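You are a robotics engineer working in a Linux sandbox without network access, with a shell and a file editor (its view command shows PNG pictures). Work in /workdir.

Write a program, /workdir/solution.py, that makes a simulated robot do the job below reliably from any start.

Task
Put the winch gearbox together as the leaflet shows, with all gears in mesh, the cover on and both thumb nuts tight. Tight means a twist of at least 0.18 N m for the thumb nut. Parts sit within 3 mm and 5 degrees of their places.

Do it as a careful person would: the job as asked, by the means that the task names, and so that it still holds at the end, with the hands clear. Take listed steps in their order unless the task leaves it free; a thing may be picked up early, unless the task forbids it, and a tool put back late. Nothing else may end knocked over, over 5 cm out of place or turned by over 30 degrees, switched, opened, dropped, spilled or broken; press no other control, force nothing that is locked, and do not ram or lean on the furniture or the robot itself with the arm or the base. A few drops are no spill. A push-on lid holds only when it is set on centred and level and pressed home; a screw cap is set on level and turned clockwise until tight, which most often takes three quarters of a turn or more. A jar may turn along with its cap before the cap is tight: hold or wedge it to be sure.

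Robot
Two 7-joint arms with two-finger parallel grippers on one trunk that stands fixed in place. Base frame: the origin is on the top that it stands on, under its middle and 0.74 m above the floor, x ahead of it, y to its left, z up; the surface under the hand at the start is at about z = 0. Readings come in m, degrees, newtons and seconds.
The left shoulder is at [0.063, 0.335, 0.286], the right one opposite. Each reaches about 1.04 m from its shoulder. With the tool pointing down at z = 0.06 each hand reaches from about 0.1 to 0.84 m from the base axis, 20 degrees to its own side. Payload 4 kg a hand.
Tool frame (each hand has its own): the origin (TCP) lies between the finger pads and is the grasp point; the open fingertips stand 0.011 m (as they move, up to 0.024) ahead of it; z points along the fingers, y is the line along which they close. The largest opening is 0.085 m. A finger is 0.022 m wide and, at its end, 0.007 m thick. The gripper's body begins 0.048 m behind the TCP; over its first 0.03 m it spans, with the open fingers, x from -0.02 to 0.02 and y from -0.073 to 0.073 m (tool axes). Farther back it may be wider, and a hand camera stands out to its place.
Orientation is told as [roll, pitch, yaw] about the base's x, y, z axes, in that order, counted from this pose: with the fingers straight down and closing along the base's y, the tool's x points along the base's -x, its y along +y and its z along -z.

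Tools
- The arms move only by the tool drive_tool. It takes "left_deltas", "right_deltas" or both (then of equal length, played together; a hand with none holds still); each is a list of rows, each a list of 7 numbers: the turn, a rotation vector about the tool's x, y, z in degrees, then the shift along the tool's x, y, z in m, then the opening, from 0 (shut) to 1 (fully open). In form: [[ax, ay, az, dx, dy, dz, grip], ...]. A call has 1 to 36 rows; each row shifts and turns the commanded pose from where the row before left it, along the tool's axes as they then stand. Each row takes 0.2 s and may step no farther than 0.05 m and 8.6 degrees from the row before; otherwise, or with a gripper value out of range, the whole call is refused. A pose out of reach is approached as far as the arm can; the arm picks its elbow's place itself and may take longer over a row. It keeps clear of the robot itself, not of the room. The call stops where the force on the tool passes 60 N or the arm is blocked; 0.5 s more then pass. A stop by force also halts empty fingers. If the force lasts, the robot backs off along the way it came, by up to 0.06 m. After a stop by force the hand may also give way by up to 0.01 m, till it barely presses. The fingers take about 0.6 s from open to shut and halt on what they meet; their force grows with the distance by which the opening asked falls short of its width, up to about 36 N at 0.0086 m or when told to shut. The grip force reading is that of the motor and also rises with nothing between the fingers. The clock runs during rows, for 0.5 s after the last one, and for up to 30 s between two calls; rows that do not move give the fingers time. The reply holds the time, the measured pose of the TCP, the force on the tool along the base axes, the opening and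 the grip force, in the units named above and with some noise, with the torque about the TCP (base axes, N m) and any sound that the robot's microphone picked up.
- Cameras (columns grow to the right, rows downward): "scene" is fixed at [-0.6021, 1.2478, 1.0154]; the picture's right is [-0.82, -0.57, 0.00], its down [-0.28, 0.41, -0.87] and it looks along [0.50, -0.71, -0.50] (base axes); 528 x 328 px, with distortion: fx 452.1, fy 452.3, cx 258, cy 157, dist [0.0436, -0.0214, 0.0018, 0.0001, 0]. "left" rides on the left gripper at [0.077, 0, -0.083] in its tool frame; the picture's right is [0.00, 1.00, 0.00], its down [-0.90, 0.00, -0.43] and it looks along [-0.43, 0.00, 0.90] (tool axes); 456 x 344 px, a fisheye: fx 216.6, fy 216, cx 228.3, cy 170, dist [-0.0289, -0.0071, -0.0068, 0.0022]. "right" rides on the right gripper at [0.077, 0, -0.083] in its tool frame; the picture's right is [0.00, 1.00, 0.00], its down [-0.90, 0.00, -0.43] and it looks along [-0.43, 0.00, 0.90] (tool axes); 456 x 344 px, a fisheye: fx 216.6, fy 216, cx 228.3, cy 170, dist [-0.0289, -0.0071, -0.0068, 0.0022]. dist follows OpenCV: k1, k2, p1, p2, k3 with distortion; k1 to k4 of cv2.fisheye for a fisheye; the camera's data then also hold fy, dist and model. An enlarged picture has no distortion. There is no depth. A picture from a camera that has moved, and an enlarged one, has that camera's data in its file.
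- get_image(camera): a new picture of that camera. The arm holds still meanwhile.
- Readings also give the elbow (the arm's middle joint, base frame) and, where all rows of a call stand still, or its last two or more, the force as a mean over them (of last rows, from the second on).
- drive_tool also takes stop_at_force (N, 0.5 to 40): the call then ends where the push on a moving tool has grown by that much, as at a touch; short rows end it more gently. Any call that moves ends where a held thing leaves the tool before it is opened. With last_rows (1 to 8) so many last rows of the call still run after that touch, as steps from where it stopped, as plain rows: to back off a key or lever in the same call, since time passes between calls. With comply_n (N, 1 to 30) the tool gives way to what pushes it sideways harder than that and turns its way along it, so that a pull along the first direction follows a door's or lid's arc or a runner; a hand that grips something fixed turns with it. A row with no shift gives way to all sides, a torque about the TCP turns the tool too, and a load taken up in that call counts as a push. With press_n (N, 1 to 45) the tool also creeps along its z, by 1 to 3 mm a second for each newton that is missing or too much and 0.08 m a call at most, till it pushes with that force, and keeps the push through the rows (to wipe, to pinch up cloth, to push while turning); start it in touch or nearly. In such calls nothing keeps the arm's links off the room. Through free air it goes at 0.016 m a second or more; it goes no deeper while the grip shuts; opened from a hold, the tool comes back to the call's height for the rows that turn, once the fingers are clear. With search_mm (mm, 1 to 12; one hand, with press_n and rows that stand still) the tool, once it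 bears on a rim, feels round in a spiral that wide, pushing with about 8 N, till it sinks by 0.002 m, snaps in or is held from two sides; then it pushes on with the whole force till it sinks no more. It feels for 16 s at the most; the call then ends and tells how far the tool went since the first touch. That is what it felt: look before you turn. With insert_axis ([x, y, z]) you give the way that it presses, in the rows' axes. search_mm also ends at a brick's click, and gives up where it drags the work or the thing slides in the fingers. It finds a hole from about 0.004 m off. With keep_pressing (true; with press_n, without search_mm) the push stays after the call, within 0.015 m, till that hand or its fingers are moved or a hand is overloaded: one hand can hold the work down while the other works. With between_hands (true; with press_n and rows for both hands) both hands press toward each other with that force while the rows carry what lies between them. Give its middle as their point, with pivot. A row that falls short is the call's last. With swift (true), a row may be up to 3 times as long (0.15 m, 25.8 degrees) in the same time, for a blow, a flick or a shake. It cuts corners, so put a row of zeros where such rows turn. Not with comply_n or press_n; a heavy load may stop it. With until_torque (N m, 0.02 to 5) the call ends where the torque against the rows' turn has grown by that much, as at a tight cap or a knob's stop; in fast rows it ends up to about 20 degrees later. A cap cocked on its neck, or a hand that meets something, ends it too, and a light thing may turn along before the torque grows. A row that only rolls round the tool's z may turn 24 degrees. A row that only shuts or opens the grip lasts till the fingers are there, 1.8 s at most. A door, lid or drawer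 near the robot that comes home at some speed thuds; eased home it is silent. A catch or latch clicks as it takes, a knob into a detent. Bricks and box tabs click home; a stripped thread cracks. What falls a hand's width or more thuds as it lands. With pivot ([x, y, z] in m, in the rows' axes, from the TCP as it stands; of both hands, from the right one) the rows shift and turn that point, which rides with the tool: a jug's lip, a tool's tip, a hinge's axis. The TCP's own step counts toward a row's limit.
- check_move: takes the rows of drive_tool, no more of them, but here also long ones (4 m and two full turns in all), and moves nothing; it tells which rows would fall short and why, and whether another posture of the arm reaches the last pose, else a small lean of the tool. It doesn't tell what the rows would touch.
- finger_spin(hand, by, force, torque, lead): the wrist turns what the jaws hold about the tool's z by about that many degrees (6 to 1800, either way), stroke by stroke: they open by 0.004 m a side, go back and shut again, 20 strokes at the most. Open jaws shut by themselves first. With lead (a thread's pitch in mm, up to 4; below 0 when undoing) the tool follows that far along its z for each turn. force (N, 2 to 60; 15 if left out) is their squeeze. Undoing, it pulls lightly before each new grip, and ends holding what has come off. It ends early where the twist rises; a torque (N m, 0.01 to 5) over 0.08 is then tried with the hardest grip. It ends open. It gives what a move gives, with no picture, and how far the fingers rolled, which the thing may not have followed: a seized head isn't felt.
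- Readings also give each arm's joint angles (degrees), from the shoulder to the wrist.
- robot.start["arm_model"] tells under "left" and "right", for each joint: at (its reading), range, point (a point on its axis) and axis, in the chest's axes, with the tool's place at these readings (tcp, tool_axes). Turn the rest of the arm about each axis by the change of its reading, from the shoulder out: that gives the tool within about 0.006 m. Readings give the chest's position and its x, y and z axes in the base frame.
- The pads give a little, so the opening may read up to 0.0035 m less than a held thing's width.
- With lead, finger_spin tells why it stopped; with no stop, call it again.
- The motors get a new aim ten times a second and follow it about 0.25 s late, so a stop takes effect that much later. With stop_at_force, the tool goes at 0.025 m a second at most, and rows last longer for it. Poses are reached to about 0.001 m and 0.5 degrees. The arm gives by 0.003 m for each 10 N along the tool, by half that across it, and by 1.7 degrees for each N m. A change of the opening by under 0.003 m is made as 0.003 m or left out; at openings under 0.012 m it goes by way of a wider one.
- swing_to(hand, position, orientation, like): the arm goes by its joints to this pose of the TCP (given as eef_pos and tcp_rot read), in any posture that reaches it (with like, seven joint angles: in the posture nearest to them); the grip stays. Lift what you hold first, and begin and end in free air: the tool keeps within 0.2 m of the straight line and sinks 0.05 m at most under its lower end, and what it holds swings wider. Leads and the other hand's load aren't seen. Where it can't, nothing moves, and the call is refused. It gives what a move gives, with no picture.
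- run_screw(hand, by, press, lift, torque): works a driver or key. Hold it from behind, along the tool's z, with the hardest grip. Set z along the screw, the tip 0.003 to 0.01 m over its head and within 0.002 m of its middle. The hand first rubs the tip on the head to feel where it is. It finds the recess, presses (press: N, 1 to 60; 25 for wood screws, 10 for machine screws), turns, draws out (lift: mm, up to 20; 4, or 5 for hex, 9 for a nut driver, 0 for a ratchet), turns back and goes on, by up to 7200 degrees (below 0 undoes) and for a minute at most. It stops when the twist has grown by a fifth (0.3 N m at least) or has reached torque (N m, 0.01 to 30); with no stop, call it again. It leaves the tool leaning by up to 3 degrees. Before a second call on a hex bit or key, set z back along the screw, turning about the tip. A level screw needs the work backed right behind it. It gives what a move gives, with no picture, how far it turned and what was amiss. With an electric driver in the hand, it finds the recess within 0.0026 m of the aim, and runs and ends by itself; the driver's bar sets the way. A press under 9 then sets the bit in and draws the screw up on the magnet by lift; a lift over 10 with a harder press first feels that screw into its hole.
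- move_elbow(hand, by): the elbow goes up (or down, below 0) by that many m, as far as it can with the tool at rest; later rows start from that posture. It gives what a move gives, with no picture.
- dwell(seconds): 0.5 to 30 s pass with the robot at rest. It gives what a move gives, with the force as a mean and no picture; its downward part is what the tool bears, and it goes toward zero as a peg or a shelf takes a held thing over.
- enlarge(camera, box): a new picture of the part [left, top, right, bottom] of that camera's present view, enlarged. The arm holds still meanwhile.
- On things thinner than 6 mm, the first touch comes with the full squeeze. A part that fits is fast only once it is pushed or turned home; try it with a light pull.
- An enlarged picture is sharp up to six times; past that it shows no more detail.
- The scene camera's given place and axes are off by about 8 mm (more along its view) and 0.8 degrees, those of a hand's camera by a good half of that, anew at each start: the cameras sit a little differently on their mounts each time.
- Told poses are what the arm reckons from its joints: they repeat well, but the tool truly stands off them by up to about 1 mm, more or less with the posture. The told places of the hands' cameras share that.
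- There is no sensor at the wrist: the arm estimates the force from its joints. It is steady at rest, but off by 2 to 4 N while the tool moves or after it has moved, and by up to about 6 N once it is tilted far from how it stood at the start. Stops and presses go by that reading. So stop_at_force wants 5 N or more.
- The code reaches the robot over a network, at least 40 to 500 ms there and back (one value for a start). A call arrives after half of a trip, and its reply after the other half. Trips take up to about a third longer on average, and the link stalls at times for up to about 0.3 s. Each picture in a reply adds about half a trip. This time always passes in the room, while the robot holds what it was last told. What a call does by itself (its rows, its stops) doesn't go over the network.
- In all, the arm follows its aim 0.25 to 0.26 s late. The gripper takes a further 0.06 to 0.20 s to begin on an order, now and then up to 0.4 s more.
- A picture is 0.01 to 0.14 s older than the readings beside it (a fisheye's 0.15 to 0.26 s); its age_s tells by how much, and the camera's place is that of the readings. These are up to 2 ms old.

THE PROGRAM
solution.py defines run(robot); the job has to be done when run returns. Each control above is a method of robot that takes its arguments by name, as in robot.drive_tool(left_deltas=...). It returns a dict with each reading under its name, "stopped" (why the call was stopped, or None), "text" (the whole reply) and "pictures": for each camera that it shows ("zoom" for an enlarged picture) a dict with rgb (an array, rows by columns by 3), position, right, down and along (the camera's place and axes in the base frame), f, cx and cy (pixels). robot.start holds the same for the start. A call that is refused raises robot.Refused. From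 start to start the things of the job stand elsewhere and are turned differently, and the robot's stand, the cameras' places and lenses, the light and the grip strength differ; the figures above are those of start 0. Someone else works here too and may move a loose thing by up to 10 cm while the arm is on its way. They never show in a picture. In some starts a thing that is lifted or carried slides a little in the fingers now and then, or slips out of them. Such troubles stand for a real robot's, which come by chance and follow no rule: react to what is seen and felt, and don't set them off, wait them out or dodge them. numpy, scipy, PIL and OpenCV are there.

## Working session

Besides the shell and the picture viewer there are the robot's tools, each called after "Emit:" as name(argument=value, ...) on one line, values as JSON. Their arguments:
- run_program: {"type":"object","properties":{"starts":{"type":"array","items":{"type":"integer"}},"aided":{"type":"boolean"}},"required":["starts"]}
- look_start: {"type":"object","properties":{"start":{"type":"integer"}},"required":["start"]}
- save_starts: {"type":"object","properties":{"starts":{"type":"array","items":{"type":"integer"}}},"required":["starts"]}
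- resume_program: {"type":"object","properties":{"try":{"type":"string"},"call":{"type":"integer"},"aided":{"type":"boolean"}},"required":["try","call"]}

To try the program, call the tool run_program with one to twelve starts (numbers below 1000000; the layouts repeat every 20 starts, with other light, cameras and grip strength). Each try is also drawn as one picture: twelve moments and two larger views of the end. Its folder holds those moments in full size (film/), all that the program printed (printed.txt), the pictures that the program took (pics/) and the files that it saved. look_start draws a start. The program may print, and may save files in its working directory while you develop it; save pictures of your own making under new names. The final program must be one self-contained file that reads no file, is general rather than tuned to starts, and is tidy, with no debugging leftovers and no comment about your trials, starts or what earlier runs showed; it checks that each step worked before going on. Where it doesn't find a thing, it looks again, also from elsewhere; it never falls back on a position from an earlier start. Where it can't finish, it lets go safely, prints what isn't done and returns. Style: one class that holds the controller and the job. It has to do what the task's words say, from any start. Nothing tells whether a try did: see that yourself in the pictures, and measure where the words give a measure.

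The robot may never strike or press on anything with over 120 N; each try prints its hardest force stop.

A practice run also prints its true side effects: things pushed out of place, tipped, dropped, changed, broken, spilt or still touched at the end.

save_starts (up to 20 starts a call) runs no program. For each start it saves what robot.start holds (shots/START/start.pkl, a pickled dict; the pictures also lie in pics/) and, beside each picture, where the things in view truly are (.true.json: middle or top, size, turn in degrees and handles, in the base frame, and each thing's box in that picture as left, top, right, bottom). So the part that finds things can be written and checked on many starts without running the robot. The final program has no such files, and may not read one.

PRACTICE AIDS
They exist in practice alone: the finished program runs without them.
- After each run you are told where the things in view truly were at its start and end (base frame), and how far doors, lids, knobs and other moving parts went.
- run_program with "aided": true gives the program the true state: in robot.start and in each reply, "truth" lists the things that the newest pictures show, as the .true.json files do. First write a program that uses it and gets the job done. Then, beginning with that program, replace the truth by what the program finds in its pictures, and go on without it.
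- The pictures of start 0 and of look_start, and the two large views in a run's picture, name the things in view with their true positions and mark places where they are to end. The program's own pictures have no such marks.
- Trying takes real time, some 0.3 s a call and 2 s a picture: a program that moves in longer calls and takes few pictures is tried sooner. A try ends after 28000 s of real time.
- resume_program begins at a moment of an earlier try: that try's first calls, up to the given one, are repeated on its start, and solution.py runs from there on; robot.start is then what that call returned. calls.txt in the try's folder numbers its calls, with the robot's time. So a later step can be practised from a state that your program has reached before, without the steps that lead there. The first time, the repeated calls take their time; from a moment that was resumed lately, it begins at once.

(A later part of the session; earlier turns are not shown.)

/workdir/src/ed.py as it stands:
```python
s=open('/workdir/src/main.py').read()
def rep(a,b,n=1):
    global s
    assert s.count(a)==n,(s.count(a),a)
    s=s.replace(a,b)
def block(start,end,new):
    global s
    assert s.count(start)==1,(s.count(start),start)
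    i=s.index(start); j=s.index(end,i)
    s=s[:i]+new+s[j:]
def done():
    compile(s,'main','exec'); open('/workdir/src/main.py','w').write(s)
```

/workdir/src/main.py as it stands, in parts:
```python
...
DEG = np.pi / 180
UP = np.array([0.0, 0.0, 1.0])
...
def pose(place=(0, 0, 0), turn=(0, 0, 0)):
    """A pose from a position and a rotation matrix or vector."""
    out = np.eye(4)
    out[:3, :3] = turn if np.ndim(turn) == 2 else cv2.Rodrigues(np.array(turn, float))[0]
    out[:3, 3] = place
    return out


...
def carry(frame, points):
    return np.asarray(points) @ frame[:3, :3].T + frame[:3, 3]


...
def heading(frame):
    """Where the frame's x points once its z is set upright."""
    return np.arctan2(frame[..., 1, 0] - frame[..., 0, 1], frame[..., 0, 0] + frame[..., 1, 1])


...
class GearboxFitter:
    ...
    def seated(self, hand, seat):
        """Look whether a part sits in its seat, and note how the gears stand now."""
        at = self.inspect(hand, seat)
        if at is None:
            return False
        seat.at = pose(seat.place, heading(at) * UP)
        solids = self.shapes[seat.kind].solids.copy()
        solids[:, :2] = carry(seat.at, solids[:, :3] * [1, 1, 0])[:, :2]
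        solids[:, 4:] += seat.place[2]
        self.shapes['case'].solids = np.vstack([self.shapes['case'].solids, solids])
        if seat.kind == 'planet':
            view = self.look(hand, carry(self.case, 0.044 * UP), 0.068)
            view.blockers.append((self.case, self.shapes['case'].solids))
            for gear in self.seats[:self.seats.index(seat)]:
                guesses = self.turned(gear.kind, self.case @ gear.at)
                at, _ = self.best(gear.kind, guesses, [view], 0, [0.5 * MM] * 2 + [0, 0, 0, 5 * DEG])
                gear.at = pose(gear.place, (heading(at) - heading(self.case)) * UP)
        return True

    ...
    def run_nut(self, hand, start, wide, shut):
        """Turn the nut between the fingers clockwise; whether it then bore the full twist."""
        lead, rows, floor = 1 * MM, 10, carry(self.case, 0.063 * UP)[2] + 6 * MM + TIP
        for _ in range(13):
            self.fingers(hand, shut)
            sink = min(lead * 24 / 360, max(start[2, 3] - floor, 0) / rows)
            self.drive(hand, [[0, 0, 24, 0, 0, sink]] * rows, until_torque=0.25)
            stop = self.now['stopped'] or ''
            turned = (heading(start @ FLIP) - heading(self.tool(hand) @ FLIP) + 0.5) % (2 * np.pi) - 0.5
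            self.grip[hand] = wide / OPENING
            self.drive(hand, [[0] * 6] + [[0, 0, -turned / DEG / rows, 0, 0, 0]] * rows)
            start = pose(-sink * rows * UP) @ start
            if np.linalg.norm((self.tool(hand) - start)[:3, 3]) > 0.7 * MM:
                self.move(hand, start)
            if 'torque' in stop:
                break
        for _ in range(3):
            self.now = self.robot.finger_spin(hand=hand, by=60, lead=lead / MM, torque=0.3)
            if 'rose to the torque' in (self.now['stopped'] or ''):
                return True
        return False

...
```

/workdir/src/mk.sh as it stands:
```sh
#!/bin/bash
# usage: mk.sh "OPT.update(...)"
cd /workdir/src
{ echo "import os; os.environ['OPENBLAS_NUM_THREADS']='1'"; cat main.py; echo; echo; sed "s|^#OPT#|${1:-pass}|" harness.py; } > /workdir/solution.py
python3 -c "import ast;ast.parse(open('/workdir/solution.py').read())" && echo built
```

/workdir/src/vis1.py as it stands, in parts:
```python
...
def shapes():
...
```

```bash
cd /workdir/runs; grep -h -o -i "stopped[^|]\{0,140\}" */printed.txt */log.txt 2>/dev/null | sed 's/[0-9.]\+/N/g' | sort | uniq -c | sort -rn | head -20; grep -h -i "twist\|torque" */printed.txt | cut -c1-220 | sed 's/[0-9.-]\+/N/g' | sort | uniq -c | sort -rn | head
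```

```text
     22 stopped in row N (right hand): the force on the tool changed by as much as was asked; the commanded pose now lies on the row's line, as far along a
     20 stopped in row N (left hand): the force on the tool changed by as much as was asked; the commanded pose now lies on the row's line, as far along as
      9 stopped in row N (right hand): the force on the tool changed by as much as was asked; the commanded pose now lies on the row's line, as far along 
      8 stopped in row N (left hand): the force on the tool changed by as much as was asked; the commanded pose now lies on the row's line, as far along a
      4 Stopped: row N steps farther than a row can; nothing movedN Not done: ring gear, planet gear N, planet gear N, planet gear N, sun gear, cover, thum
      3 stopped': None, 'right hand would fall short': 'row N, N (row N: joint N at its end (N is at the shoulder); short by N m and N degrees; no cl
      3 stopped in row N (right hand): the held thing left the tool; the commanded pose is now the measured one
      2 stopped': None, 'right hand would fall short': 'row N (row N: joint N at its end (N is at the shoulder); short by N m and N degrees; no clear
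      1 stopped: the twist at the wrist rose to the torque asked for [{'name': 'thumb nut', 'centre': [N, -N, N], 'size': [N, N, N]
      1 stopped: the jaws are shut, and hold nothing']
      1 stopped: the grip shut on nothing']
      1 stopped': None, 'every row is in reach': '', 'truth': [{'name': 'ring gear', 'centre': [N, N, N], 'size': [N, N, N], 'yaw': -N
      1 stopped', 'text', 'taken', 'truth', 'pictures'])
      1 stopped', 'text', 'clock', 'left_eef_pos', 'left_tcp_rot', 'left_wrist_force', 'left_torque', 'left_finger_gap', 'left_gripper_force', 'left_joint 
      1 stopped', 'text', 'clock', 'left_eef_pos', 'left_tcp_rot', 'left_wrist_force', 'left_mean force', 'left_torque', 'left_finger_gap', 'left_gripper_f
      1 stopped in row N (right hand): the force on the tool changed']
      1 stopped in row N (left hand): the torque grew by the amount asked; the commanded pose is now the measured one'] ["left joints allow a turn about t
      1 stopped in row N (left hand): the held thing left the tool; the commanded pose is now the measured one'] [([N, -N, N], -N, N)]
      1 stopped in row N (left hand): the held thing left the tool; the commanded pose is now the measured one']
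      1 stopped in row N (left hand): the held thing left the tool; the commanded pose is now the measured one
      2 right_torque: [N, N, N]
      2 left_torque: [N, N, N]
      1 turn real N sim N [N, N, N] [N, N, N] N [N, N, N] [N, N, N] [ N  N N  N  N  N  N] ['stopped in row N (left hand): the torque grew by the amount asked; the comm
      1 stopped: the twist at the wrist rose to the torque asked for [{'name': 'thumb nut', 'centre': [N, N, N], 'size': [N, N, N], 'yaw': N, 'tilt': N, 'foot_top_z': [N, N]}, {'name': 'thumb
      1 dict_keys(['stopped', 'text', 'clock', 'left_eef_pos', 'left_tcp_rot', 'left_wrist_force', 'left_torque', 'left_finger_gap', 'left_gripper_force', 'left_joint angles', 'left_elbow', 'right_eef_pos', 'right_tcp_rot', 'rig
      1 dict_keys(['stopped', 'text', 'clock', 'left_eef_pos', 'left_tcp_rot', 'left_wrist_force', 'left_mean force', 'left_torque', 'left_finger_gap', 'left_gripper_force', 'left_joint angles', 'left_elbow', 'right_eef_pos', 'r
```

```bash
cd /workdir/src; python3 - <<'E'
from ed import *
rep("""        seat.at = pose(seat.place, heading(at) * UP)
        solids = self.shapes[seat.kind].solids.copy()
        solids[:, :2] = carry(seat.at, solids[:, :3] * [1, 1, 0])[:, :2]
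        solids[:, 4:] += seat.place[2]
        self.shapes['case'].solids = np.vstack([self.shapes['case'].solids, solids])
""","""        seat.at = pose(seat.place, heading(at) * UP)
        if seat.kind != 'nut':
            solids = self.shapes[seat.kind].solids.copy()
            solids[:, :2] = carry(seat.at, solids[:, :3] * [1, 1, 0])[:, :2]
            solids[:, 4:] += seat.place[2]
            self.shapes['case'].solids = np.vstack([self.shapes['case'].solids, solids])
""")
rep("[[0, 0, -turned / DEG / rows, 0, 0, 0]] * rows)","[[0, 0, -turned / DEG / (rows + 1), 0, 0, 0]] * (rows + 1))")
done()
E
./mk.sh "OPT.update(skip_tighten=False, limit=12000)"
```

```text
built
```

Emit:
run_program(starts=[40,42,43,46,48,50,51,56,57,58,59,55], aided=true)

```text
start 40: the program ran to its end; ended at 1009 s after 444 calls; force stops 0; side effects: none; picture: runs/019_start40/film.png
truly, at the start (base frame, m): ring gear middle [0.387, 0.142, 0.02], turned -95.0 degrees; sun gear middle [0.184, -0.072, 0.026], turned 75.0 degrees; planet gear middle [0.383, 0.308, 0.026], turned 56.0 degrees; planet gear middle [0.307, 0.315, 0.026], turned -145.0 degrees; planet gear middle [0.223, 0.206, 0.026], turned -38.0 degrees; gear cover middle [0.352, -0.285, 0.029], turned -72.0 degrees; thumb nut middle [0.152, -0.276, 0.008], turned -47.0 degrees; thumb nut middle [0.168, 0.002, 0.012], turned 90.0 degrees; winch gear case middle [0.342, -0.05, 0.051], turned -90.0 degrees; winch leaflet middle [0.575, -0.106, 0.133], turned -88.0 degrees; winch board middle [0.312, -0.05, 0.006], turned -90.0 degrees; ignition coil box middle [0.302, 0.425, 0.028], turned -84.0 degrees; disc sander switch middle [0.925, 0.366, 0.161], turned to -0.0 degrees (shut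 0.0, open 50.0); disc sander plug middle [0.8, 0.092, 0.2], turned 180.0 degrees; brake cylinder middle [0.202, 0.42, 0.023], turned -102.0 degrees
truly, at the end (base frame, m): ring gear middle [0.342, -0.049, 0.048], turned -121.0 degrees; planet gear middle [0.325, -0.079, 0.054], turned -74.0 degrees; planet gear middle [0.376, -0.05, 0.054], turned 165.0 degrees; planet gear middle [0.325, -0.02, 0.054], turned -51.0 degrees; gear cover middle [0.342, -0.049, 0.074], turned -89.0 degrees; thumb nut middle [0.342, 0.028, 0.083], turned -4.0 degrees; thumb nut middle [0.342, -0.126, 0.083], turned -26.0 degrees; red tape gun middle [0.315, -0.525, 0.029], turned 0.0 degrees; ignition coil box middle [0.302, 0.425, 0.028], turned -84.0 degrees; brake cylinder middle [0.202, 0.42, 0.023], turned -102.0 degrees
truly, parts that move: disc sander switch turns from 0 (shut) to 50 (open) degrees: -0 at the start, -0 to -0 on the way, -0 at the end

start 42: the program ran to its end; ended at 887 s after 389 calls; force stops 0; side effects: none; picture: runs/019_start42/film.png
truly, at the start (base frame, m): ring gear middle [0.357, 0.15, 0.02], turned -76.0 degrees; sun gear middle [0.163, -0.063, 0.02], turned 147.0 degrees; planet gear middle [0.314, 0.303, 0.026], turned 171.0 degrees; planet gear middle [0.242, 0.304, 0.026], turned -162.0 degrees; planet gear middle [0.167, 0.138, 0.022], turned 39.0 degrees; gear cover middle [0.335, -0.342, 0.029], turned -94.0 degrees; thumb nut middle [0.183, -0.387, 0.02], turned 104.0 degrees; thumb nut middle [0.221, -0.145, 0.02], turned -131.0 degrees; winch gear case middle [0.342, -0.05, 0.051], turned -90.0 degrees; winch leaflet middle [0.569, -0.132, 0.133], turned -89.0 degrees; winch board middle [0.312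, -0.05, 0.006], turned -90.0 degrees; ignition coil box middle [0.302, 0.425, 0.028], turned -84.0 degrees
truly, at the end (base frame, m): ring gear middle [0.341, -0.05, 0.048], turned -102.0 degrees; sun gear middle [0.342, -0.049, 0.054], turned 177.0 degrees; planet gear middle [0.375, -0.05, 0.054], turned 122.0 degrees; planet gear middle [0.324, -0.02, 0.054], turned 170.0 degrees; planet gear middle [0.325, -0.079, 0.054], turned -45.0 degrees; gear cover middle [0.342, -0.05, 0.074], turned -90.0 degrees; thumb nut middle [0.341, -0.127, 0.083], turned 130.0 degrees; thumb nut middle [0.342, 0.027, 0.083], turned -147.0 degrees; red tape gun middle [0.315, -0.525, 0.029], turned 0.0 degrees; ignition coil box middle [0.302, 0.425, 0.028], turned -84.0 degrees; brake cylinder middle [0.202, 0.42, 0.023], turned -102.0 degrees

start 43: the program ran to its end; ended at 953 s after 438 calls; force stops 0; side effects: none; picture: runs/019_start43/film.png
truly, at the start (base frame, m): ring gear middle [0.357, 0.15, 0.02], turned -76.0 degrees; sun gear middle [0.164, 0.02, 0.02], turned 59.0 degrees; planet gear middle [0.445, 0.287, 0.026], turned 135.0 degrees; planet gear middle [0.31, 0.286, 0.026], turned -42.0 degrees; planet gear middle [0.197, 0.119, 0.026], turned 102.0 degrees; gear cover middle [0.352, -0.285, 0.029], turned -72.0 degrees; thumb nut middle [0.187, -0.351, 0.02], turned -98.0 degrees; thumb nut middle [0.139, -0.255, 0.008], turned 98.0 degrees; winch leaflet middle [0.566, -0.048, 0.133], turned -89.0 degrees; winch gear case middle [0.342, -0.05, 0.051], turned -90.0 degrees; winch board middle [0.312, -0.05, 0.006], turned -90.0 degrees; disc sander plug middle [0.8, 0.092, 0.2], turned 180.0 degrees; disc sander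 cord middle [0.847, 0.124, 0.148]; ignition coil box middle [0.302, 0.425, 0.028], turned -84.0 degrees
truly, at the end (base frame, m): ring gear middle [0.341, -0.051, 0.048], turned -102.0 degrees; sun gear middle [0.341, -0.05, 0.054], turned -63.0 degrees; planet gear middle [0.325, -0.079, 0.054], turned 124.0 degrees; planet gear middle [0.325, -0.021, 0.054], turned -94.0 degrees; planet gear middle [0.376, -0.05, 0.054], turned 1.0 degrees; gear cover middle [0.342, -0.05, 0.074], turned -90.0 degrees; thumb nut middle [0.341, -0.127, 0.083], turned -81.0 degrees; thumb nut middle [0.341, 0.027, 0.083], turned 109.0 degrees; red tape gun middle [0.315, -0.525, 0.029], turned 0.0 degrees; ignition coil box middle [0.302, 0.425, 0.028], turned -84.0 degrees; brake cylinder middle [0.202, 0.42, 0.023], turned -102.0 degrees

start 46: the program ran to its end; ended at 767 s after 383 calls; force stops 0; side effects: none; picture: runs/019_start46/film.png
truly, at the start (base frame, m): ring gear middle [0.357, 0.2, 0.02], turned -76.0 degrees; sun gear middle [0.191, 0.231, 0.026], turned -21.0 degrees; planet gear middle [0.291, 0.384, 0.021], turned -97.0 degrees; planet gear middle [0.369, 0.337, 0.026], turned -131.0 degrees; planet gear middle [0.221, 0.076, 0.026], turned -2.0 degrees; gear cover middle [0.35, -0.293, 0.029], turned -3.0 degrees; thumb nut middle [0.128, -0.172, 0.008], turned 163.0 degrees; thumb nut middle [0.192, -0.023, 0.02], turned -109.0 degrees; winch gear case middle [0.342, 0.0, 0.051], turned -90.0 degrees; winch leaflet middle [0.576, 0.033, 0.133], turned -93.0 degrees; winch board middle [0.312, 0.0, 0.006], turned -90.0 degrees; ignition coil box middle [0.302, 0.475, 0.028], turned -84.0 degrees; brake cylinder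 middle [0.202, 0.47, 0.023], turned -102.0 degrees
truly, at the end (base frame, m): ring gear middle [0.342, -0.001, 0.048], turned -95.0 degrees; sun gear middle [0.342, 0.0, 0.054], turned -89.0 degrees; planet gear middle [0.325, -0.029, 0.054], turned 71.0 degrees; planet gear middle [0.325, 0.03, 0.054], turned 167.0 degrees; planet gear middle [0.376, 0.0, 0.054], turned 46.0 degrees; gear cover middle [0.343, 0.0, 0.074], turned -90.0 degrees; thumb nut middle [0.342, 0.077, 0.083], turned 172.0 degrees; thumb nut middle [0.192, -0.023, 0.02], turned -109.0 degrees; red tape gun middle [0.315, -0.475, 0.029], turned 0.0 degrees; ignition coil box middle [0.303, 0.475, 0.028], turned -83.0 degrees; brake cylinder middle [0.202, 0.47, 0.023], turned -102.0 degrees
Stopped: the thumb nut 1 did not come tight. Not done: thumb nut 1, thumb nut 2.

start 48: the program ran to its end; ended at 1129 s after 507 calls; force stops 0; side effects: none; picture: runs/019_start48/film.png
truly, at the start (base frame, m): ring gear middle [0.357, 0.15, 0.02], turned -76.0 degrees; sun gear middle [0.214, -0.146, 0.026], turned -43.0 degrees; planet gear middle [0.265, 0.294, 0.026], turned 100.0 degrees; planet gear middle [0.402, 0.33, 0.022], turned -99.0 degrees; planet gear middle [0.188, 0.123, 0.026], turned -3.0 degrees; gear cover middle [0.356, -0.356, 0.029], turned -177.0 degrees; thumb nut middle [0.148, -0.259, 0.008], turned 167.0 degrees; thumb nut middle [0.194, -0.353, 0.02], turned 101.0 degrees; winch gear case middle [0.342, -0.05, 0.051], turned -90.0 degrees; winch leaflet middle [0.576, -0.042, 0.133], turned -87.0 degrees; winch board middle [0.312, -0.05, 0.006], turned -90.0 degrees; ignition coil box middle [0.302, 0.425, 0.028], turned -84.0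 degrees; brake cylinder middle [0.202, 0.42, 0.023], turned -102.0 degrees; disc sander plug middle [0.8, 0.092, 0.2], turned 180.0 degrees
truly, at the end (base frame, m): ring gear middle [0.342, -0.05, 0.048], turned -59.0 degrees; sun gear middle [0.342, -0.05, 0.054], turned -5.0 degrees; planet gear middle [0.376, -0.05, 0.054], turned -45.0 degrees; planet gear middle [0.325, -0.079, 0.054], turned -167.0 degrees; planet gear middle [0.325, -0.021, 0.054], turned -19.0 degrees; gear cover middle [0.342, -0.051, 0.074], turned -90.0 degrees; thumb nut middle [0.342, 0.027, 0.086], turned -140.0 degrees; thumb nut middle [0.194, -0.353, 0.02], turned 101.0 degrees; red tape gun middle [0.315, -0.525, 0.029], turned 0.0 degrees; ignition coil box middle [0.302, 0.425, 0.028], turned -84.0 degrees; brake cylinder middle [0.202, 0.42, 0.023], turned -102.0 degrees
Stopped: the thumb nut 1 did not come tight. Not done: thumb nut 1, thumb nut 2.

start 50: the program ran to its end; ended at 634 s after 349 calls; force stops 0; side effects: none; picture: runs/019_start50/film.png
truly, at the start (base frame, m): ring gear middle [0.357, 0.05, 0.02], turned -76.0 degrees; sun gear middle [0.151, -0.268, 0.014], turned -54.0 degrees; planet gear middle [0.399, 0.2, 0.026], turned -13.0 degrees; planet gear middle [0.264, 0.2, 0.026], turned 111.0 degrees; planet gear middle [0.182, 0.097, 0.026], turned -33.0 degrees; gear cover middle [0.352, -0.385, 0.029], turned -72.0 degrees; thumb nut middle [0.167, 0.016, 0.012], turned -79.0 degrees; thumb nut middle [0.216, -0.435, 0.02], turned 178.0 degrees; winch leaflet middle [0.579, -0.156, 0.133], turned -89.0 degrees; winch gear case middle [0.342, -0.15, 0.051], turned -90.0 degrees; ignition coil box middle [0.302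, 0.325, 0.028], turned -84.0 degrees; winch board middle [0.312, -0.15, 0.006], turned -90.0 degrees; brake cylinder middle [0.202, 0.32, 0.023], turned -102.0 degrees; disc sander plug middle [0.8, -0.008, 0.2], turned 180.0 degrees
truly, at the end (base frame, m): ring gear middle [0.342, -0.15, 0.048], turned -100.0 degrees; planet gear middle [0.376, -0.15, 0.054], turned -16.0 degrees; planet gear middle [0.326, -0.179, 0.054], turned 80.0 degrees; planet gear middle [0.325, -0.121, 0.054], turned -86.0 degrees; gear cover middle [0.342, -0.15, 0.074], turned -90.0 degrees; thumb nut middle [0.167, 0.016, 0.012], turned -79.0 degrees; thumb nut middle [0.216, -0.435, 0.02], turned 178.0 degrees; red tape gun middle [0.315, -0.625, 0.029], turned 0.0 degrees; ignition coil box middle [0.302, 0.325, 0.028], turned -84.0 degrees; brake cylinder middle [0.202, 0.32, 0.023], turned -102.0 degrees
Stopped: no cover was found. Not done: cover, thumb nut 1, thumb nut 2.

start 51: the program ran to its end; ended at 496 s after 256 calls; force stops 0; side effects: none; picture: runs/019_start51/film.png
truly, at the start (base frame, m): ring gear middle [0.307, 0.2, 0.02], turned -76.0 degrees; sun gear middle [0.128, 0.075, 0.026], turned 131.0 degrees; planet gear middle [0.279, 0.344, 0.026], turned 41.0 degrees; planet gear middle [0.192, 0.366, 0.026], turned -111.0 degrees; planet gear middle [0.117, 0.201, 0.022], turned 153.0 degrees; gear cover middle [0.256, -0.232, 0.029], turned 99.0 degrees; thumb nut middle [0.172, -0.018, 0.02], turned 24.0 degrees; thumb nut middle [0.096, -0.158, 0.008], turned 101.0 degrees; winch leaflet middle [0.515, -0.032, 0.133], turned -89.0 degrees; winch gear case middle [0.292, 0.0, 0.051], turned -90.0 degrees; winch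 board middle [0.262, 0.0, 0.006], turned -90.0 degrees; ignition coil box middle [0.252, 0.475, 0.028], turned -84.0 degrees; brake cylinder middle [0.152, 0.47, 0.023], turned -102.0 degrees
truly, at the end (base frame, m): ring gear middle [0.289, 0.005, 0.051], turned -132.0 degrees; sun gear middle [0.128, 0.075, 0.026], turned 131.0 degrees; planet gear middle [0.279, 0.344, 0.026], turned 41.0 degrees; planet gear middle [0.192, 0.366, 0.026], turned -111.0 degrees; planet gear middle [0.117, 0.201, 0.022], turned 153.0 degrees; gear cover middle [0.256, -0.232, 0.029], turned 99.0 degrees; thumb nut middle [0.172, -0.018, 0.02], turned 24.0 degrees; thumb nut middle [0.096, -0.158, 0.008], turned 101.0 degrees; red tape gun middle [0.265, -0.475, 0.029], turned 0.0 degrees; ignition coil box middle [0.252, 0.475, 0.028], turned -84.0 degrees; brake cylinder middle [0.152, 0.47, 0.023], turned -102.0 degrees
Stopped: the ring gear could not be put in. Not done: ring gear, planet gear 1, planet gear 2, planet gear 3, sun gear, cover, thumb nut 1, thumb nut 2.

start 56: the program ran to its end; ended at 916 s after 431 calls; force stops 0; side effects: none; picture: runs/019_start56/film.png
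truly, at the start (base frame, m): ring gear middle [0.288, 0.058, 0.02], turned -10.0 degrees; planet gear middle [0.371, 0.173, 0.026], turned 71.0 degrees; planet gear middle [0.264, 0.198, 0.026], turned -168.0 degrees; planet gear middle [0.129, -0.1, 0.026], turned 30.0 degrees; gear cover middle [0.287, -0.417, 0.029], turned -77.0 degrees; thumb nut middle [0.159, -0.262, 0.02], turned 162.0 degrees; thumb nut middle [0.161, -0.335, 0.02], turned 121.0 degrees; disc sander plug middle [0.75, -0.008, 0.2], turned 180.0 degrees; winch leaflet middle [0.529, -0.149, 0.133], turned -91.0 degrees; disc sander cord middle [0.797, 0.024, 0.148]; cordless polisher anvil middle [0.85, -0.351, 0.353], turned to -0.0 degrees (shut 0.0, open 360.0); cordless polisher trigger middle [0.85, -0.282, 0.308], slid to -0.0 (shut 0.0, open 0.006); cordless polisher middle [0.85, -0.251, 0.294], turned -180.0 degrees; battery pack middle [0.85, -0.25, 0.172], turned -180.0 degrees; red tape gun middle [0.265, -0.625, 0.029], turned 0.0 degrees; winch gear case middle [0.292, -0.15, 0.051], turned -90.0 degrees
truly, at the end (base frame, m): ring gear middle [0.293, -0.149, 0.048], turned -33.0 degrees; planet gear middle [0.326, -0.149, 0.054], turned 75.0 degrees; planet gear middle [0.275, -0.12, 0.054], turned 149.0 degrees; gear cover middle [0.293, -0.149, 0.074], turned -90.0 degrees; thumb nut middle [0.292, -0.072, 0.083], turned 122.0 degrees; thumb nut middle [0.292, -0.226, 0.083], turned 116.0 degrees; red tape gun middle [0.265, -0.625, 0.029], turned 0.0 degrees; ignition coil box middle [0.252, 0.325, 0.028], turned -84.0 degrees; brake cylinder middle [0.152, 0.32, 0.023], turned -102.0 degrees
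truly, parts that move: cordless polisher anvil turns from 0 (shut) to 360 (open) degrees: -0 at the start, -0 to -0 on the way, -0 at the end; cordless polisher trigger slides from 0 (shut) to 6 (open) mm: -0 at the start, -0 to -0 on the way, -0 at the end

start 57: the program ran to its end; ended at 792 s after 390 calls; force stops 0; side effects: none; picture: runs/019_start57/film.png
truly, at the start (base frame, m): ring gear middle [0.357, 0.15, 0.02], turned -76.0 degrees; sun gear middle [0.197, 0.277, 0.026], turned 127.0 degrees; planet gear middle [0.422, 0.307, 0.026], turned 83.0 degrees; planet gear middle [0.273, 0.271, 0.026], turned -98.0 degrees; planet gear middle [0.165, 0.038, 0.021], turned 82.0 degrees; gear cover middle [0.312, -0.294, 0.029], turned 119.0 degrees; thumb nut middle [0.207, -0.108, 0.02], turned -174.0 degrees; thumb nut middle [0.166, -0.232, 0.01], turned 117.0 degrees; ignition coil box middle [0.302, 0.425, 0.028], turned -84.0 degrees; winch gear case middle [0.342, -0.05, 0.051], turned -90.0 degrees; winch leaflet middle [0.571, -0.049, 0.133], turned -93.0 degrees; winch board middle [0.312, -0.05, 0.006], turned -90.0 degrees; brake cylinder middle [0.202, 0.42, 0.023], turned -102.0 degrees; disc sander plug middle [0.8, 0.092, 0.2], turned 180.0 degrees
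truly, at the end (base frame, m): ring gear middle [0.341, -0.05, 0.048], turned -102.0 degrees; sun gear middle [0.342, -0.05, 0.054], turned 56.0 degrees; planet gear middle [0.325, -0.021, 0.054], turned 51.0 degrees; planet gear middle [0.375, -0.05, 0.054], turned 100.0 degrees; planet gear middle [0.325, -0.079, 0.054], turned -22.0 degrees; gear cover middle [0.342, -0.049, 0.074], turned 90.0 degrees; thumb nut middle [0.342, -0.127, 0.083], turned 152.0 degrees; thumb nut middle [0.342, 0.027, 0.083], turned 104.0 degrees; red tape gun middle [0.315, -0.525, 0.029], turned 0.0 degrees; ignition coil box middle [0.302, 0.425, 0.028], turned -84.0 degrees; brake cylinder middle [0.202, 0.42, 0.023], turned -102.0 degrees

start 58: the program ran to its end; ended at 1302 s after 549 calls; force stops 0; side effects: none; picture: runs/019_start58/film.png
truly, at the start (base frame, m): ring gear middle [0.307, 0.0, 0.02], turned -76.0 degrees; sun gear middle [0.138, -0.269, 0.026], turned -29.0 degrees; planet gear middle [0.334, 0.182, 0.021], turned 163.0 degrees; planet gear middle [0.223, 0.182, 0.021], turned 144.0 degrees; planet gear middle [0.104, 0.061, 0.019], turned 113.0 degrees; gear cover middle [0.275, -0.432, 0.029], turned -97.0 degrees; thumb nut middle [0.094, -0.162, 0.008], turned 136.0 degrees; thumb nut middle [0.09, -0.434, 0.008], turned -77.0 degrees; winch leaflet middle [0.528, -0.234, 0.133], turned -93.0 degrees; winch gear case middle [0.292, -0.2, 0.051], turned -90.0 degrees; winch board middle [0.262, -0.2, 0.006], turned -90.0 degrees; ignition coil box middle [0.252, 0.275, 0.028], turned -84.0 degrees; disc sander plug middle [0.75, -0.058, 0.2], turned 180.0 degrees
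truly, at the end (base frame, m): ring gear middle [0.292, -0.2, 0.048], turned -141.0 degrees; sun gear middle [0.292, -0.2, 0.054], turned -74.0 degrees; planet gear middle [0.259, -0.2, 0.054], turned 97.0 degrees; planet gear middle [0.31, -0.23, 0.054], turned 48.0 degrees; planet gear middle [0.309, -0.17, 0.054], turned 121.0 degrees; gear cover middle [0.293, -0.2, 0.074], turned -90.0 degrees; thumb nut middle [0.292, -0.123, 0.083], turned -109.0 degrees; thumb nut middle [0.292, -0.277, 0.083], turned -22.0 degrees; red tape gun middle [0.265, -0.675, 0.029], turned 0.0 degrees; ignition coil box middle [0.252, 0.275, 0.028], turned -84.0 degrees; winch leaflet middle [0.528, -0.234, 0.133], turned -93.0 degrees; brake cylinder middle [0.152, 0.27, 0.023], turned -102.0 degrees

start 59: the program ran to its end; ended at 698 s after 413 calls; force stops 0; side effects: none; picture: runs/019_start59/film.png
truly, at the start (base frame, m): ring gear middle [0.357, 0.05, 0.02], turned -76.0 degrees; sun gear middle [0.178, -0.029, 0.026], turned 163.0 degrees; planet gear middle [0.403, 0.23, 0.022], turned 104.0 degrees; planet gear middle [0.304, 0.206, 0.026], turned 84.0 degrees; planet gear middle [0.184, 0.167, 0.026], turned -47.0 degrees; gear cover middle [0.29, -0.404, 0.029], turned 5.0 degrees; thumb nut middle [0.154, -0.298, 0.008], turned 81.0 degrees; thumb nut middle [0.186, -0.237, 0.02], turned -40.0 degrees; winch leaflet middle [0.573, -0.173, 0.133], turned -87.0 degrees; winch gear case middle [0.342, -0.15, 0.051], turned -90.0 degrees; ignition coil box middle [0.302, 0.325, 0.028], turned -84.0 degrees; winch board middle [0.312, -0.15, 0.006], turned -90.0 degrees; brake cylinder middle [0.202, 0.32, 0.023], turned -102.0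 degrees; disc sander plug middle [0.8, -0.008, 0.2], turned 180.0 degrees
truly, at the end (base frame, m): ring gear middle [0.322, 0.093, 0.02], turned -85.0 degrees; sun gear middle [0.178, -0.029, 0.026], turned 163.0 degrees; planet gear middle [0.403, 0.23, 0.022], turned 104.0 degrees; planet gear middle [0.304, 0.206, 0.026], turned 84.0 degrees; planet gear middle [0.184, 0.167, 0.026], turned -47.0 degrees; gear cover middle [0.29, -0.404, 0.029], turned 5.0 degrees; thumb nut middle [0.154, -0.298, 0.008], turned 81.0 degrees; thumb nut middle [0.186, -0.237, 0.02], turned -40.0 degrees; red tape gun middle [0.315, -0.625, 0.029], turned 0.0 degrees; ignition coil box middle [0.302, 0.325, 0.028], turned -84.0 degrees; brake cylinder middle [0.202, 0.32, 0.023], turned -102.0 degrees
Stopped: the ring gear could not be put in. Not done: ring gear, planet gear 1, planet gear 2, planet gear 3, sun gear, cover, thumb nut 1, thumb nut 2.

start 55: the program ran to its end; ended at 799 s after 413 calls; force stops 0; side effects: none; picture: runs/019_start55/film.png
truly, at the start (base frame, m): ring gear middle [0.357, 0.05, 0.02], turned -76.0 degrees; sun gear middle [0.161, 0.134, 0.019], turned 16.0 degrees; planet gear middle [0.341, 0.19, 0.026], turned -6.0 degrees; planet gear middle [0.277, 0.16, 0.026], turned -53.0 degrees; planet gear middle [0.141, -0.216, 0.014], turned -56.0 degrees; gear cover middle [0.306, -0.408, 0.029], turned 162.0 degrees; thumb nut middle [0.22, -0.085, 0.02], turned 31.0 degrees; thumb nut middle [0.213, -0.134, 0.02], turned -178.0 degrees; winch leaflet middle [0.564, -0.18, 0.133], turned -90.0 degrees; ignition coil box middle [0.302, 0.325, 0.028], turned -84.0 degrees; winch gear case middle [0.342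, -0.15, 0.051], turned -90.0 degrees; cordless polisher trigger middle [0.9, -0.282, 0.308], slid to -0.0 (shut 0.0, open 0.006); cordless polisher middle [0.9, -0.251, 0.294], turned -180.0 degrees; red tape gun middle [0.315, -0.625, 0.029], turned 0.0 degrees; winch board middle [0.312, -0.15, 0.006], turned -90.0 degrees; brake cylinder middle [0.202, 0.32, 0.023], turned -102.0 degrees
truly, at the end (base frame, m): ring gear middle [0.342, -0.15, 0.048], turned -100.0 degrees; sun gear middle [0.342, -0.149, 0.054], turned 51.0 degrees; planet gear middle [0.325, -0.12, 0.054], turned 103.0 degrees; planet gear middle [0.376, -0.15, 0.054], turned -65.0 degrees; planet gear middle [0.325, -0.179, 0.054], turned -139.0 degrees; gear cover middle [0.342, -0.149, 0.074], turned 90.0 degrees; thumb nut middle [0.342, -0.226, 0.083], turned -23.0 degrees; thumb nut middle [0.342, -0.072, 0.083], turned 157.0 degrees; red tape gun middle [0.315, -0.625, 0.029], turned 0.0 degrees; ignition coil box middle [0.302, 0.325, 0.028], turned -84.0 degrees; brake cylinder middle [0.202, 0.32, 0.023], turned -102.0 degrees
truly, parts that move: cordless polisher trigger slides from 0 (shut) to 6 (open) mm: -0 at the start, -0 to -0 on the way, -0 at the end
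```

```bash
cd /workdir/runs; for d in 019_*; do echo $d $(tail -1 $d/log.txt | cut -c1-200); done; grep -n "tighten" 019_start46/log.txt; awk '/> tighten/{f=1} f' 019_start46/log.txt | cut -c1-230 | head -90
```

```text
019_start40 444 1009.0 6316 END real 6316 s cpu 108 s mem 230 MB {'drive_tool': 5197, 'swing_to': 53, 'enlarge': 554, 'check_move': 94, 'finger_spin': 291}
019_start42 389 886.7 5824 END real 5825 s cpu 69 s mem 213 MB {'drive_tool': 4843, 'swing_to': 42, 'enlarge': 452, 'check_move': 121, 'finger_spin': 283}
019_start43 438 952.9 6176 END real 6177 s cpu 90 s mem 222 MB {'drive_tool': 4754, 'swing_to': 57, 'enlarge': 421, 'check_move': 95, 'finger_spin': 744}
019_start46 383 767.3 5032 END real 5032 s cpu 79 s mem 218 MB {'drive_tool': 3377, 'swing_to': 50, 'enlarge': 347, 'check_move': 71, 'finger_spin': 1098}
019_start48 507 1128.9 5915 END real 5916 s cpu 140 s mem 233 MB {'drive_tool': 3752, 'swing_to': 34, 'enlarge': 895, 'check_move': 108, 'finger_spin': 969}
019_start50 349 633.9 2857 END real 2858 s cpu 106 s mem 226 MB {'drive_tool': 1968, 'swing_to': 26, 'enlarge': 702, 'check_move': 49}
019_start51 256 495.8 2221 END real 2221 s cpu 151 s mem 233 MB {'drive_tool': 1615, 'swing_to': 48, 'enlarge': 342, 'check_move': 39}
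019_start55 413 798.6 5473 END real 5474 s cpu 71 s mem 233 MB {'drive_tool': 4593, 'swing_to': 42, 'enlarge': 387, 'check_move': 53, 'finger_spin': 317}
019_start56 431 915.9 5780 END real 5780 s cpu 76 s mem 223 MB {'drive_tool': 4837, 'swing_to': 85, 'enlarge': 403, 'check_move': 69, 'finger_spin': 297}
019_start57 390 792.1 5158 END real 5159 s cpu 54 s mem 213 MB {'drive_tool': 4294, 'swing_to': 76, 'enlarge': 336, 'check_move': 65, 'finger_spin': 325}
019_start58 549 1301.5 8195 END real 8195 s cpu 110 s mem 218 MB {'drive_tool': 5742, 'swing_to': 47, 'enlarge': 622, 'check_move': 214, 'finger_spin': 1446}
019_start59 413 697.8 3181 END real 3182 s cpu 177 s mem 240 MB {'drive_tool': 2266, 'swing_to': 29, 'enlarge': 649, 'check_move': 38}
369: 299  503.1 2460 > tighten thumb nut 1
 299  503.1 2460 > tighten thumb nut 1
 300  509.0 2475  > inspect left thumb nut 1
 302  512.8 2487   best check_case case [0.3418 -0.0006 0.0120 h0.1 t0.0] s0.57 TRUE d[-0.2, -0.6, -10.0] dyaw -89.9 tilt 0
 303  512.8 2490   best inspect nut [0.3414 0.0766 0.0835 h0.1 t1.0] s0.89 TRUE d[-0.5, -0.5, 2.0] dyaw 171.1 tilt 0
 303  512.8 2490  < inspect [-0.0004 0.0772 0.0715 h-0.0 t1.0]
 305  521.1 2515  - drive_ l 13 {'stop_at_force': 8} [0.3413, 0.0774, 0.1131] F [-0.5, -0.3, 1.4] gap 0.0364 0.0  
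 305  521.1 2515  > run_nut left [0.3414 0.0766 0.1130 az77.3 t0.0] 0.0362 0.0242
 307  526.4 2604   - drive_ l 10 {'until_torque': 0.25} [0.3424, 0.0764, 0.1133] F [1.4, -3.8, 0.0] gap 0.0263 18.5  
 311  537.0 2728   - drive_ l 10 {'until_torque': 0.25} [0.3418, 0.0764, 0.1118] F [4.6, -2.1, 1.2] gap 0.0259 17.0  
 314  546.4 2841   - drive_ l 10 {'until_torque': 0.25} [0.3423, 0.0766, 0.1117] F [1.5, -3.4, 1.6] gap 0.0259 17.2  
 317  555.5 2951   - drive_ l 10 {'until_torque': 0.25} [0.3418, 0.0764, 0.1104] F [1.2, -1.9, 3.4] gap 0.0259 16.9  
 321  566.2 3072   - drive_ l 10 {'until_torque': 0.25} [0.3426, 0.0768, 0.1104] F [2.9, -0.8, 0.8] gap 0.0259 17.3  
 325  577.6 3188   - drive_ l 10 {'until_torque': 0.25} [0.3426, 0.0768, 0.1097] F [4.1, -1.8, -1.9] gap 0.0259 17.3  
 329  585.4 3252   - drive_ l 10 {'until_torque': 0.25} [0.3425, 0.0776, 0.1083] F [-0.7, -0.8, 0.6] gap 0.0259 17.1 stopped in row 2 (left hand): the torque grew by the amount asked; the commanded pose is now the measured one 
 332  596.5 3359   - finger l 0 {'by': 60, 'lead': 1.0, 'torque': 0.3} [0.3419, 0.0767, 0.1081] F [0.4, -0.8, 1.6] gap 0.0407 0.1 fingers rolled: 60.0 | strokes: 1 
 333  602.9 3444   - finger l 0 {'by': 60, 'lead': 1.0, 'torque': 0.3} [0.3421, 0.0766, 0.1081] F [-0.4, -0.5, 0.4] gap 0.0407 0.0 fingers rolled: 60.0 | strokes: 1 
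 334  609.4 3526   - finger l 0 {'by': 60, 'lead': 1.0, 'torque': 0.3} [0.3423, 0.0766, 0.1079] F [0.6, -3.0, -0.3] gap 0.0407 0.0 fingers rolled: 60.0 | strokes: 1 
 334  609.4 3526  < run_nut False
 334  609.4 3526  > let_go left 0.0362
 336  612.4 3535  > inspect left thumb nut 1
 337  612.4 3537   best check_case case [0.3420 -0.0009 0.0120 h-0.1 t0.0] s0.69 TRUE d[0.0, -0.9, -10.0] dyaw 89.9 tilt 0
 338  612.4 3539   best inspect nut [0.3420 0.0774 0.0780 h-0.1 t1.1] s0.82 TRUE d[-0.1, 0.3, 0.5] dyaw 11.9 tilt 0
 338  612.4 3539  < inspect [-0.0002 0.0783 0.0660 h-0.0 t1.1]
 340  622.3 3561  - drive_ l 13 {'stop_at_force': 8} [0.3416, 0.0775, 0.1077] F [0.4, 0.8, 0.8] gap 0.036 0.1  
 340  622.3 3561  > run_nut left [0.3420 0.0774 0.1075 az77.4 t0.0] 0.0362 0.0242
 342  625.2 3608   - drive_ l 10 {'until_torque': 0.25} [0.3427, 0.0767, 0.108] F [2.3, -1.1, -0.8] gap 0.0266 18.8 stopped in row 3 (left hand): the torque grew by the amount asked; the commanded pose is now the measured one 
 345  636.0 3729   - finger l 0 {'by': 60, 'lead': 1.0, 'torque': 0.3} [0.3423, 0.0778, 0.1067] F [0.0, -2.7, 1.4] gap 0.0407 0.1 fingers rolled: 60.0 | strokes: 1 
 346  642.4 3822   - finger l 0 {'by': 60, 'lead': 1.0, 'torque': 0.3} [0.3425, 0.0768, 0.1067] F [-0.4, -0.9, -0.7] gap 0.0407 0.0 fingers rolled: 60.0 | strokes: 1 
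 347  648.9 3922   - finger l 0 {'by': 60, 'lead': 1.0, 'torque': 0.3} [0.342, 0.0763, 0.1066] F [1.2, 0.4, 0.2] gap 0.0407 0.0 fingers rolled: 60.0 | strokes: 1 
 347  648.9 3922  < run_nut False
 347  648.9 3922  > let_go left 0.0362
 349  651.9 3930  > inspect left thumb nut 1
 350  651.9 3932   best check_case case [0.3421 -0.0015 0.0120 h-0.2 t0.0] s0.68 TRUE d[0.1, -1.5, -10.0] dyaw 89.8 tilt 0
 351  651.9 3935   best inspect nut [0.3417 0.0768 0.0778 h-0.2 t0.7] s0.81 TRUE d[-0.3, -0.3, 1.3] dyaw -113.2 tilt 0
 351  651.9 3935  < inspect [-0.0006 0.0783 0.0658 h0.0 t0.7]
 353  662.0 3965  - drive_ l 12 {'stop_at_force': 8} [0.3424, 0.0768, 0.1085] F [0.7, -1.8, 0.4] gap 0.0367 0.0  
 353  662.0 3965  > run_nut left [0.3417 0.0768 0.1073 az77.3 t0.0] 0.0362 0.0242
 355  668.1 4074   - drive_ l 10 {'until_torque': 0.25} [0.3422, 0.0768, 0.108] F [0.5, -2.1, 1.5] gap 0.0266 19.4 stopped in row 9 (left hand): the torque grew by the amount asked; the commanded pose is now the measured one 
 358  679.4 4169   - finger l 0 {'by': 60, 'lead': 1.0, 'torque': 0.3} [0.3424, 0.0769, 0.106] F [1.0, -0.3, -0.3] gap 0.0407 0.0 fingers rolled: 60.0 | strokes: 1 
 359  694.1 4362   - finger l 0 {'by': 60, 'lead': 1.0, 'torque': 0.3} [0.3424, 0.0765, 0.1057] F [0.3, -1.9, -0.4] gap 0.0403 0.0 fingers rolled: 60.0 | strokes: 2 
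 360  701.8 4471   - finger l 0 {'by': 60, 'lead': 1.0, 'torque': 0.3} [0.3421, 0.0766, 0.1055] F [0.8, 1.8, -0.7] gap 0.0392 0.1 fingers rolled: 60.0 | strokes: 1 
 360  701.8 4471  < run_nut False
 360  701.8 4471  > let_go left 0.0362
 362  705.1 4479  > inspect left thumb nut 1
 363  705.1 4481   best check_case case [0.3425 -0.0014 0.0120 h0.1 t0.0] s0.55 TRUE d[0.5, -1.4, -10.0] dyaw -89.9 tilt 0
 364  705.1 4483   best inspect nut [0.3416 0.0771 0.0770 h0.1 t1.1] s0.88 TRUE d[-0.4, -0.0, 1.5] dyaw -172.9 tilt 0
 364  705.1 4483  < inspect [-0.0008 0.0785 0.0650 h-0.0 t1.1]
 366  714.7 4506  - drive_ l 13 {'stop_at_force': 8} [0.3421, 0.0767, 0.1068] F [-0.3, 0.1, 1.3] gap 0.0364 0.1  
 366  714.7 4506  > run_nut left [0.3416 0.0771 0.1065 az77.4 t0.0] 0.0362 0.0242
 368  719.5 4583   - drive_ l 10 {'until_torque': 0.25} [0.3427, 0.0771, 0.1074] F [-0.3, 0.5, 0.1] gap 0.0266 15.6  
 372  730.6 4695   - drive_ l 10 {'until_torque': 0.25} [0.3424, 0.0768, 0.1068] F [0.7, -0.1, 0.9] gap 0.0266 16.6  
 376  738.1 4774   - drive_ l 10 {'until_torque': 0.25} [0.3422, 0.0776, 0.1046] F [0.6, 0.0, 1.2] gap 0.0266 17.0 stopped in row 2 (left hand): the torque grew by the amount asked; the commanded pose is now the measured one 
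 379  754.5 4992   - finger l 0 {'by': 60, 'lead': 1.0, 'torque': 0.3} [0.3415, 0.0763, 0.1041] F [-0.2, 1.0, -0.7] gap 0.0403 0.0 fingers rolled: 11.0 | strokes: 2 | stopped: the twist at the wrist rose to the torque asked for 
 379  754.5 4992  < run_nut True
 379  754.5 4992  > let_go left 0.0362
 381  757.6 5002 > clear_hands
 383  767.3 5032  - swing_ l 0 {'position': [0.33, 0.53, 0.33], 'orientation': [0, 0, 180], 'like': [-13, 4, 25, 98, 0, 78, 38]} [0.33, 0.5303, 0.3299] F [-1.1, -0.6, 0.4] gap 0.0364 0.0  [115  -4 154  99   2  78  38]
 383  767.3 5032 END real 5032 s cpu 79 s mem 218 MB {'drive_tool': 3377, 'swing_to': 50, 'enlarge': 347, 'check_move': 71, 'finger_spin': 1098}
```

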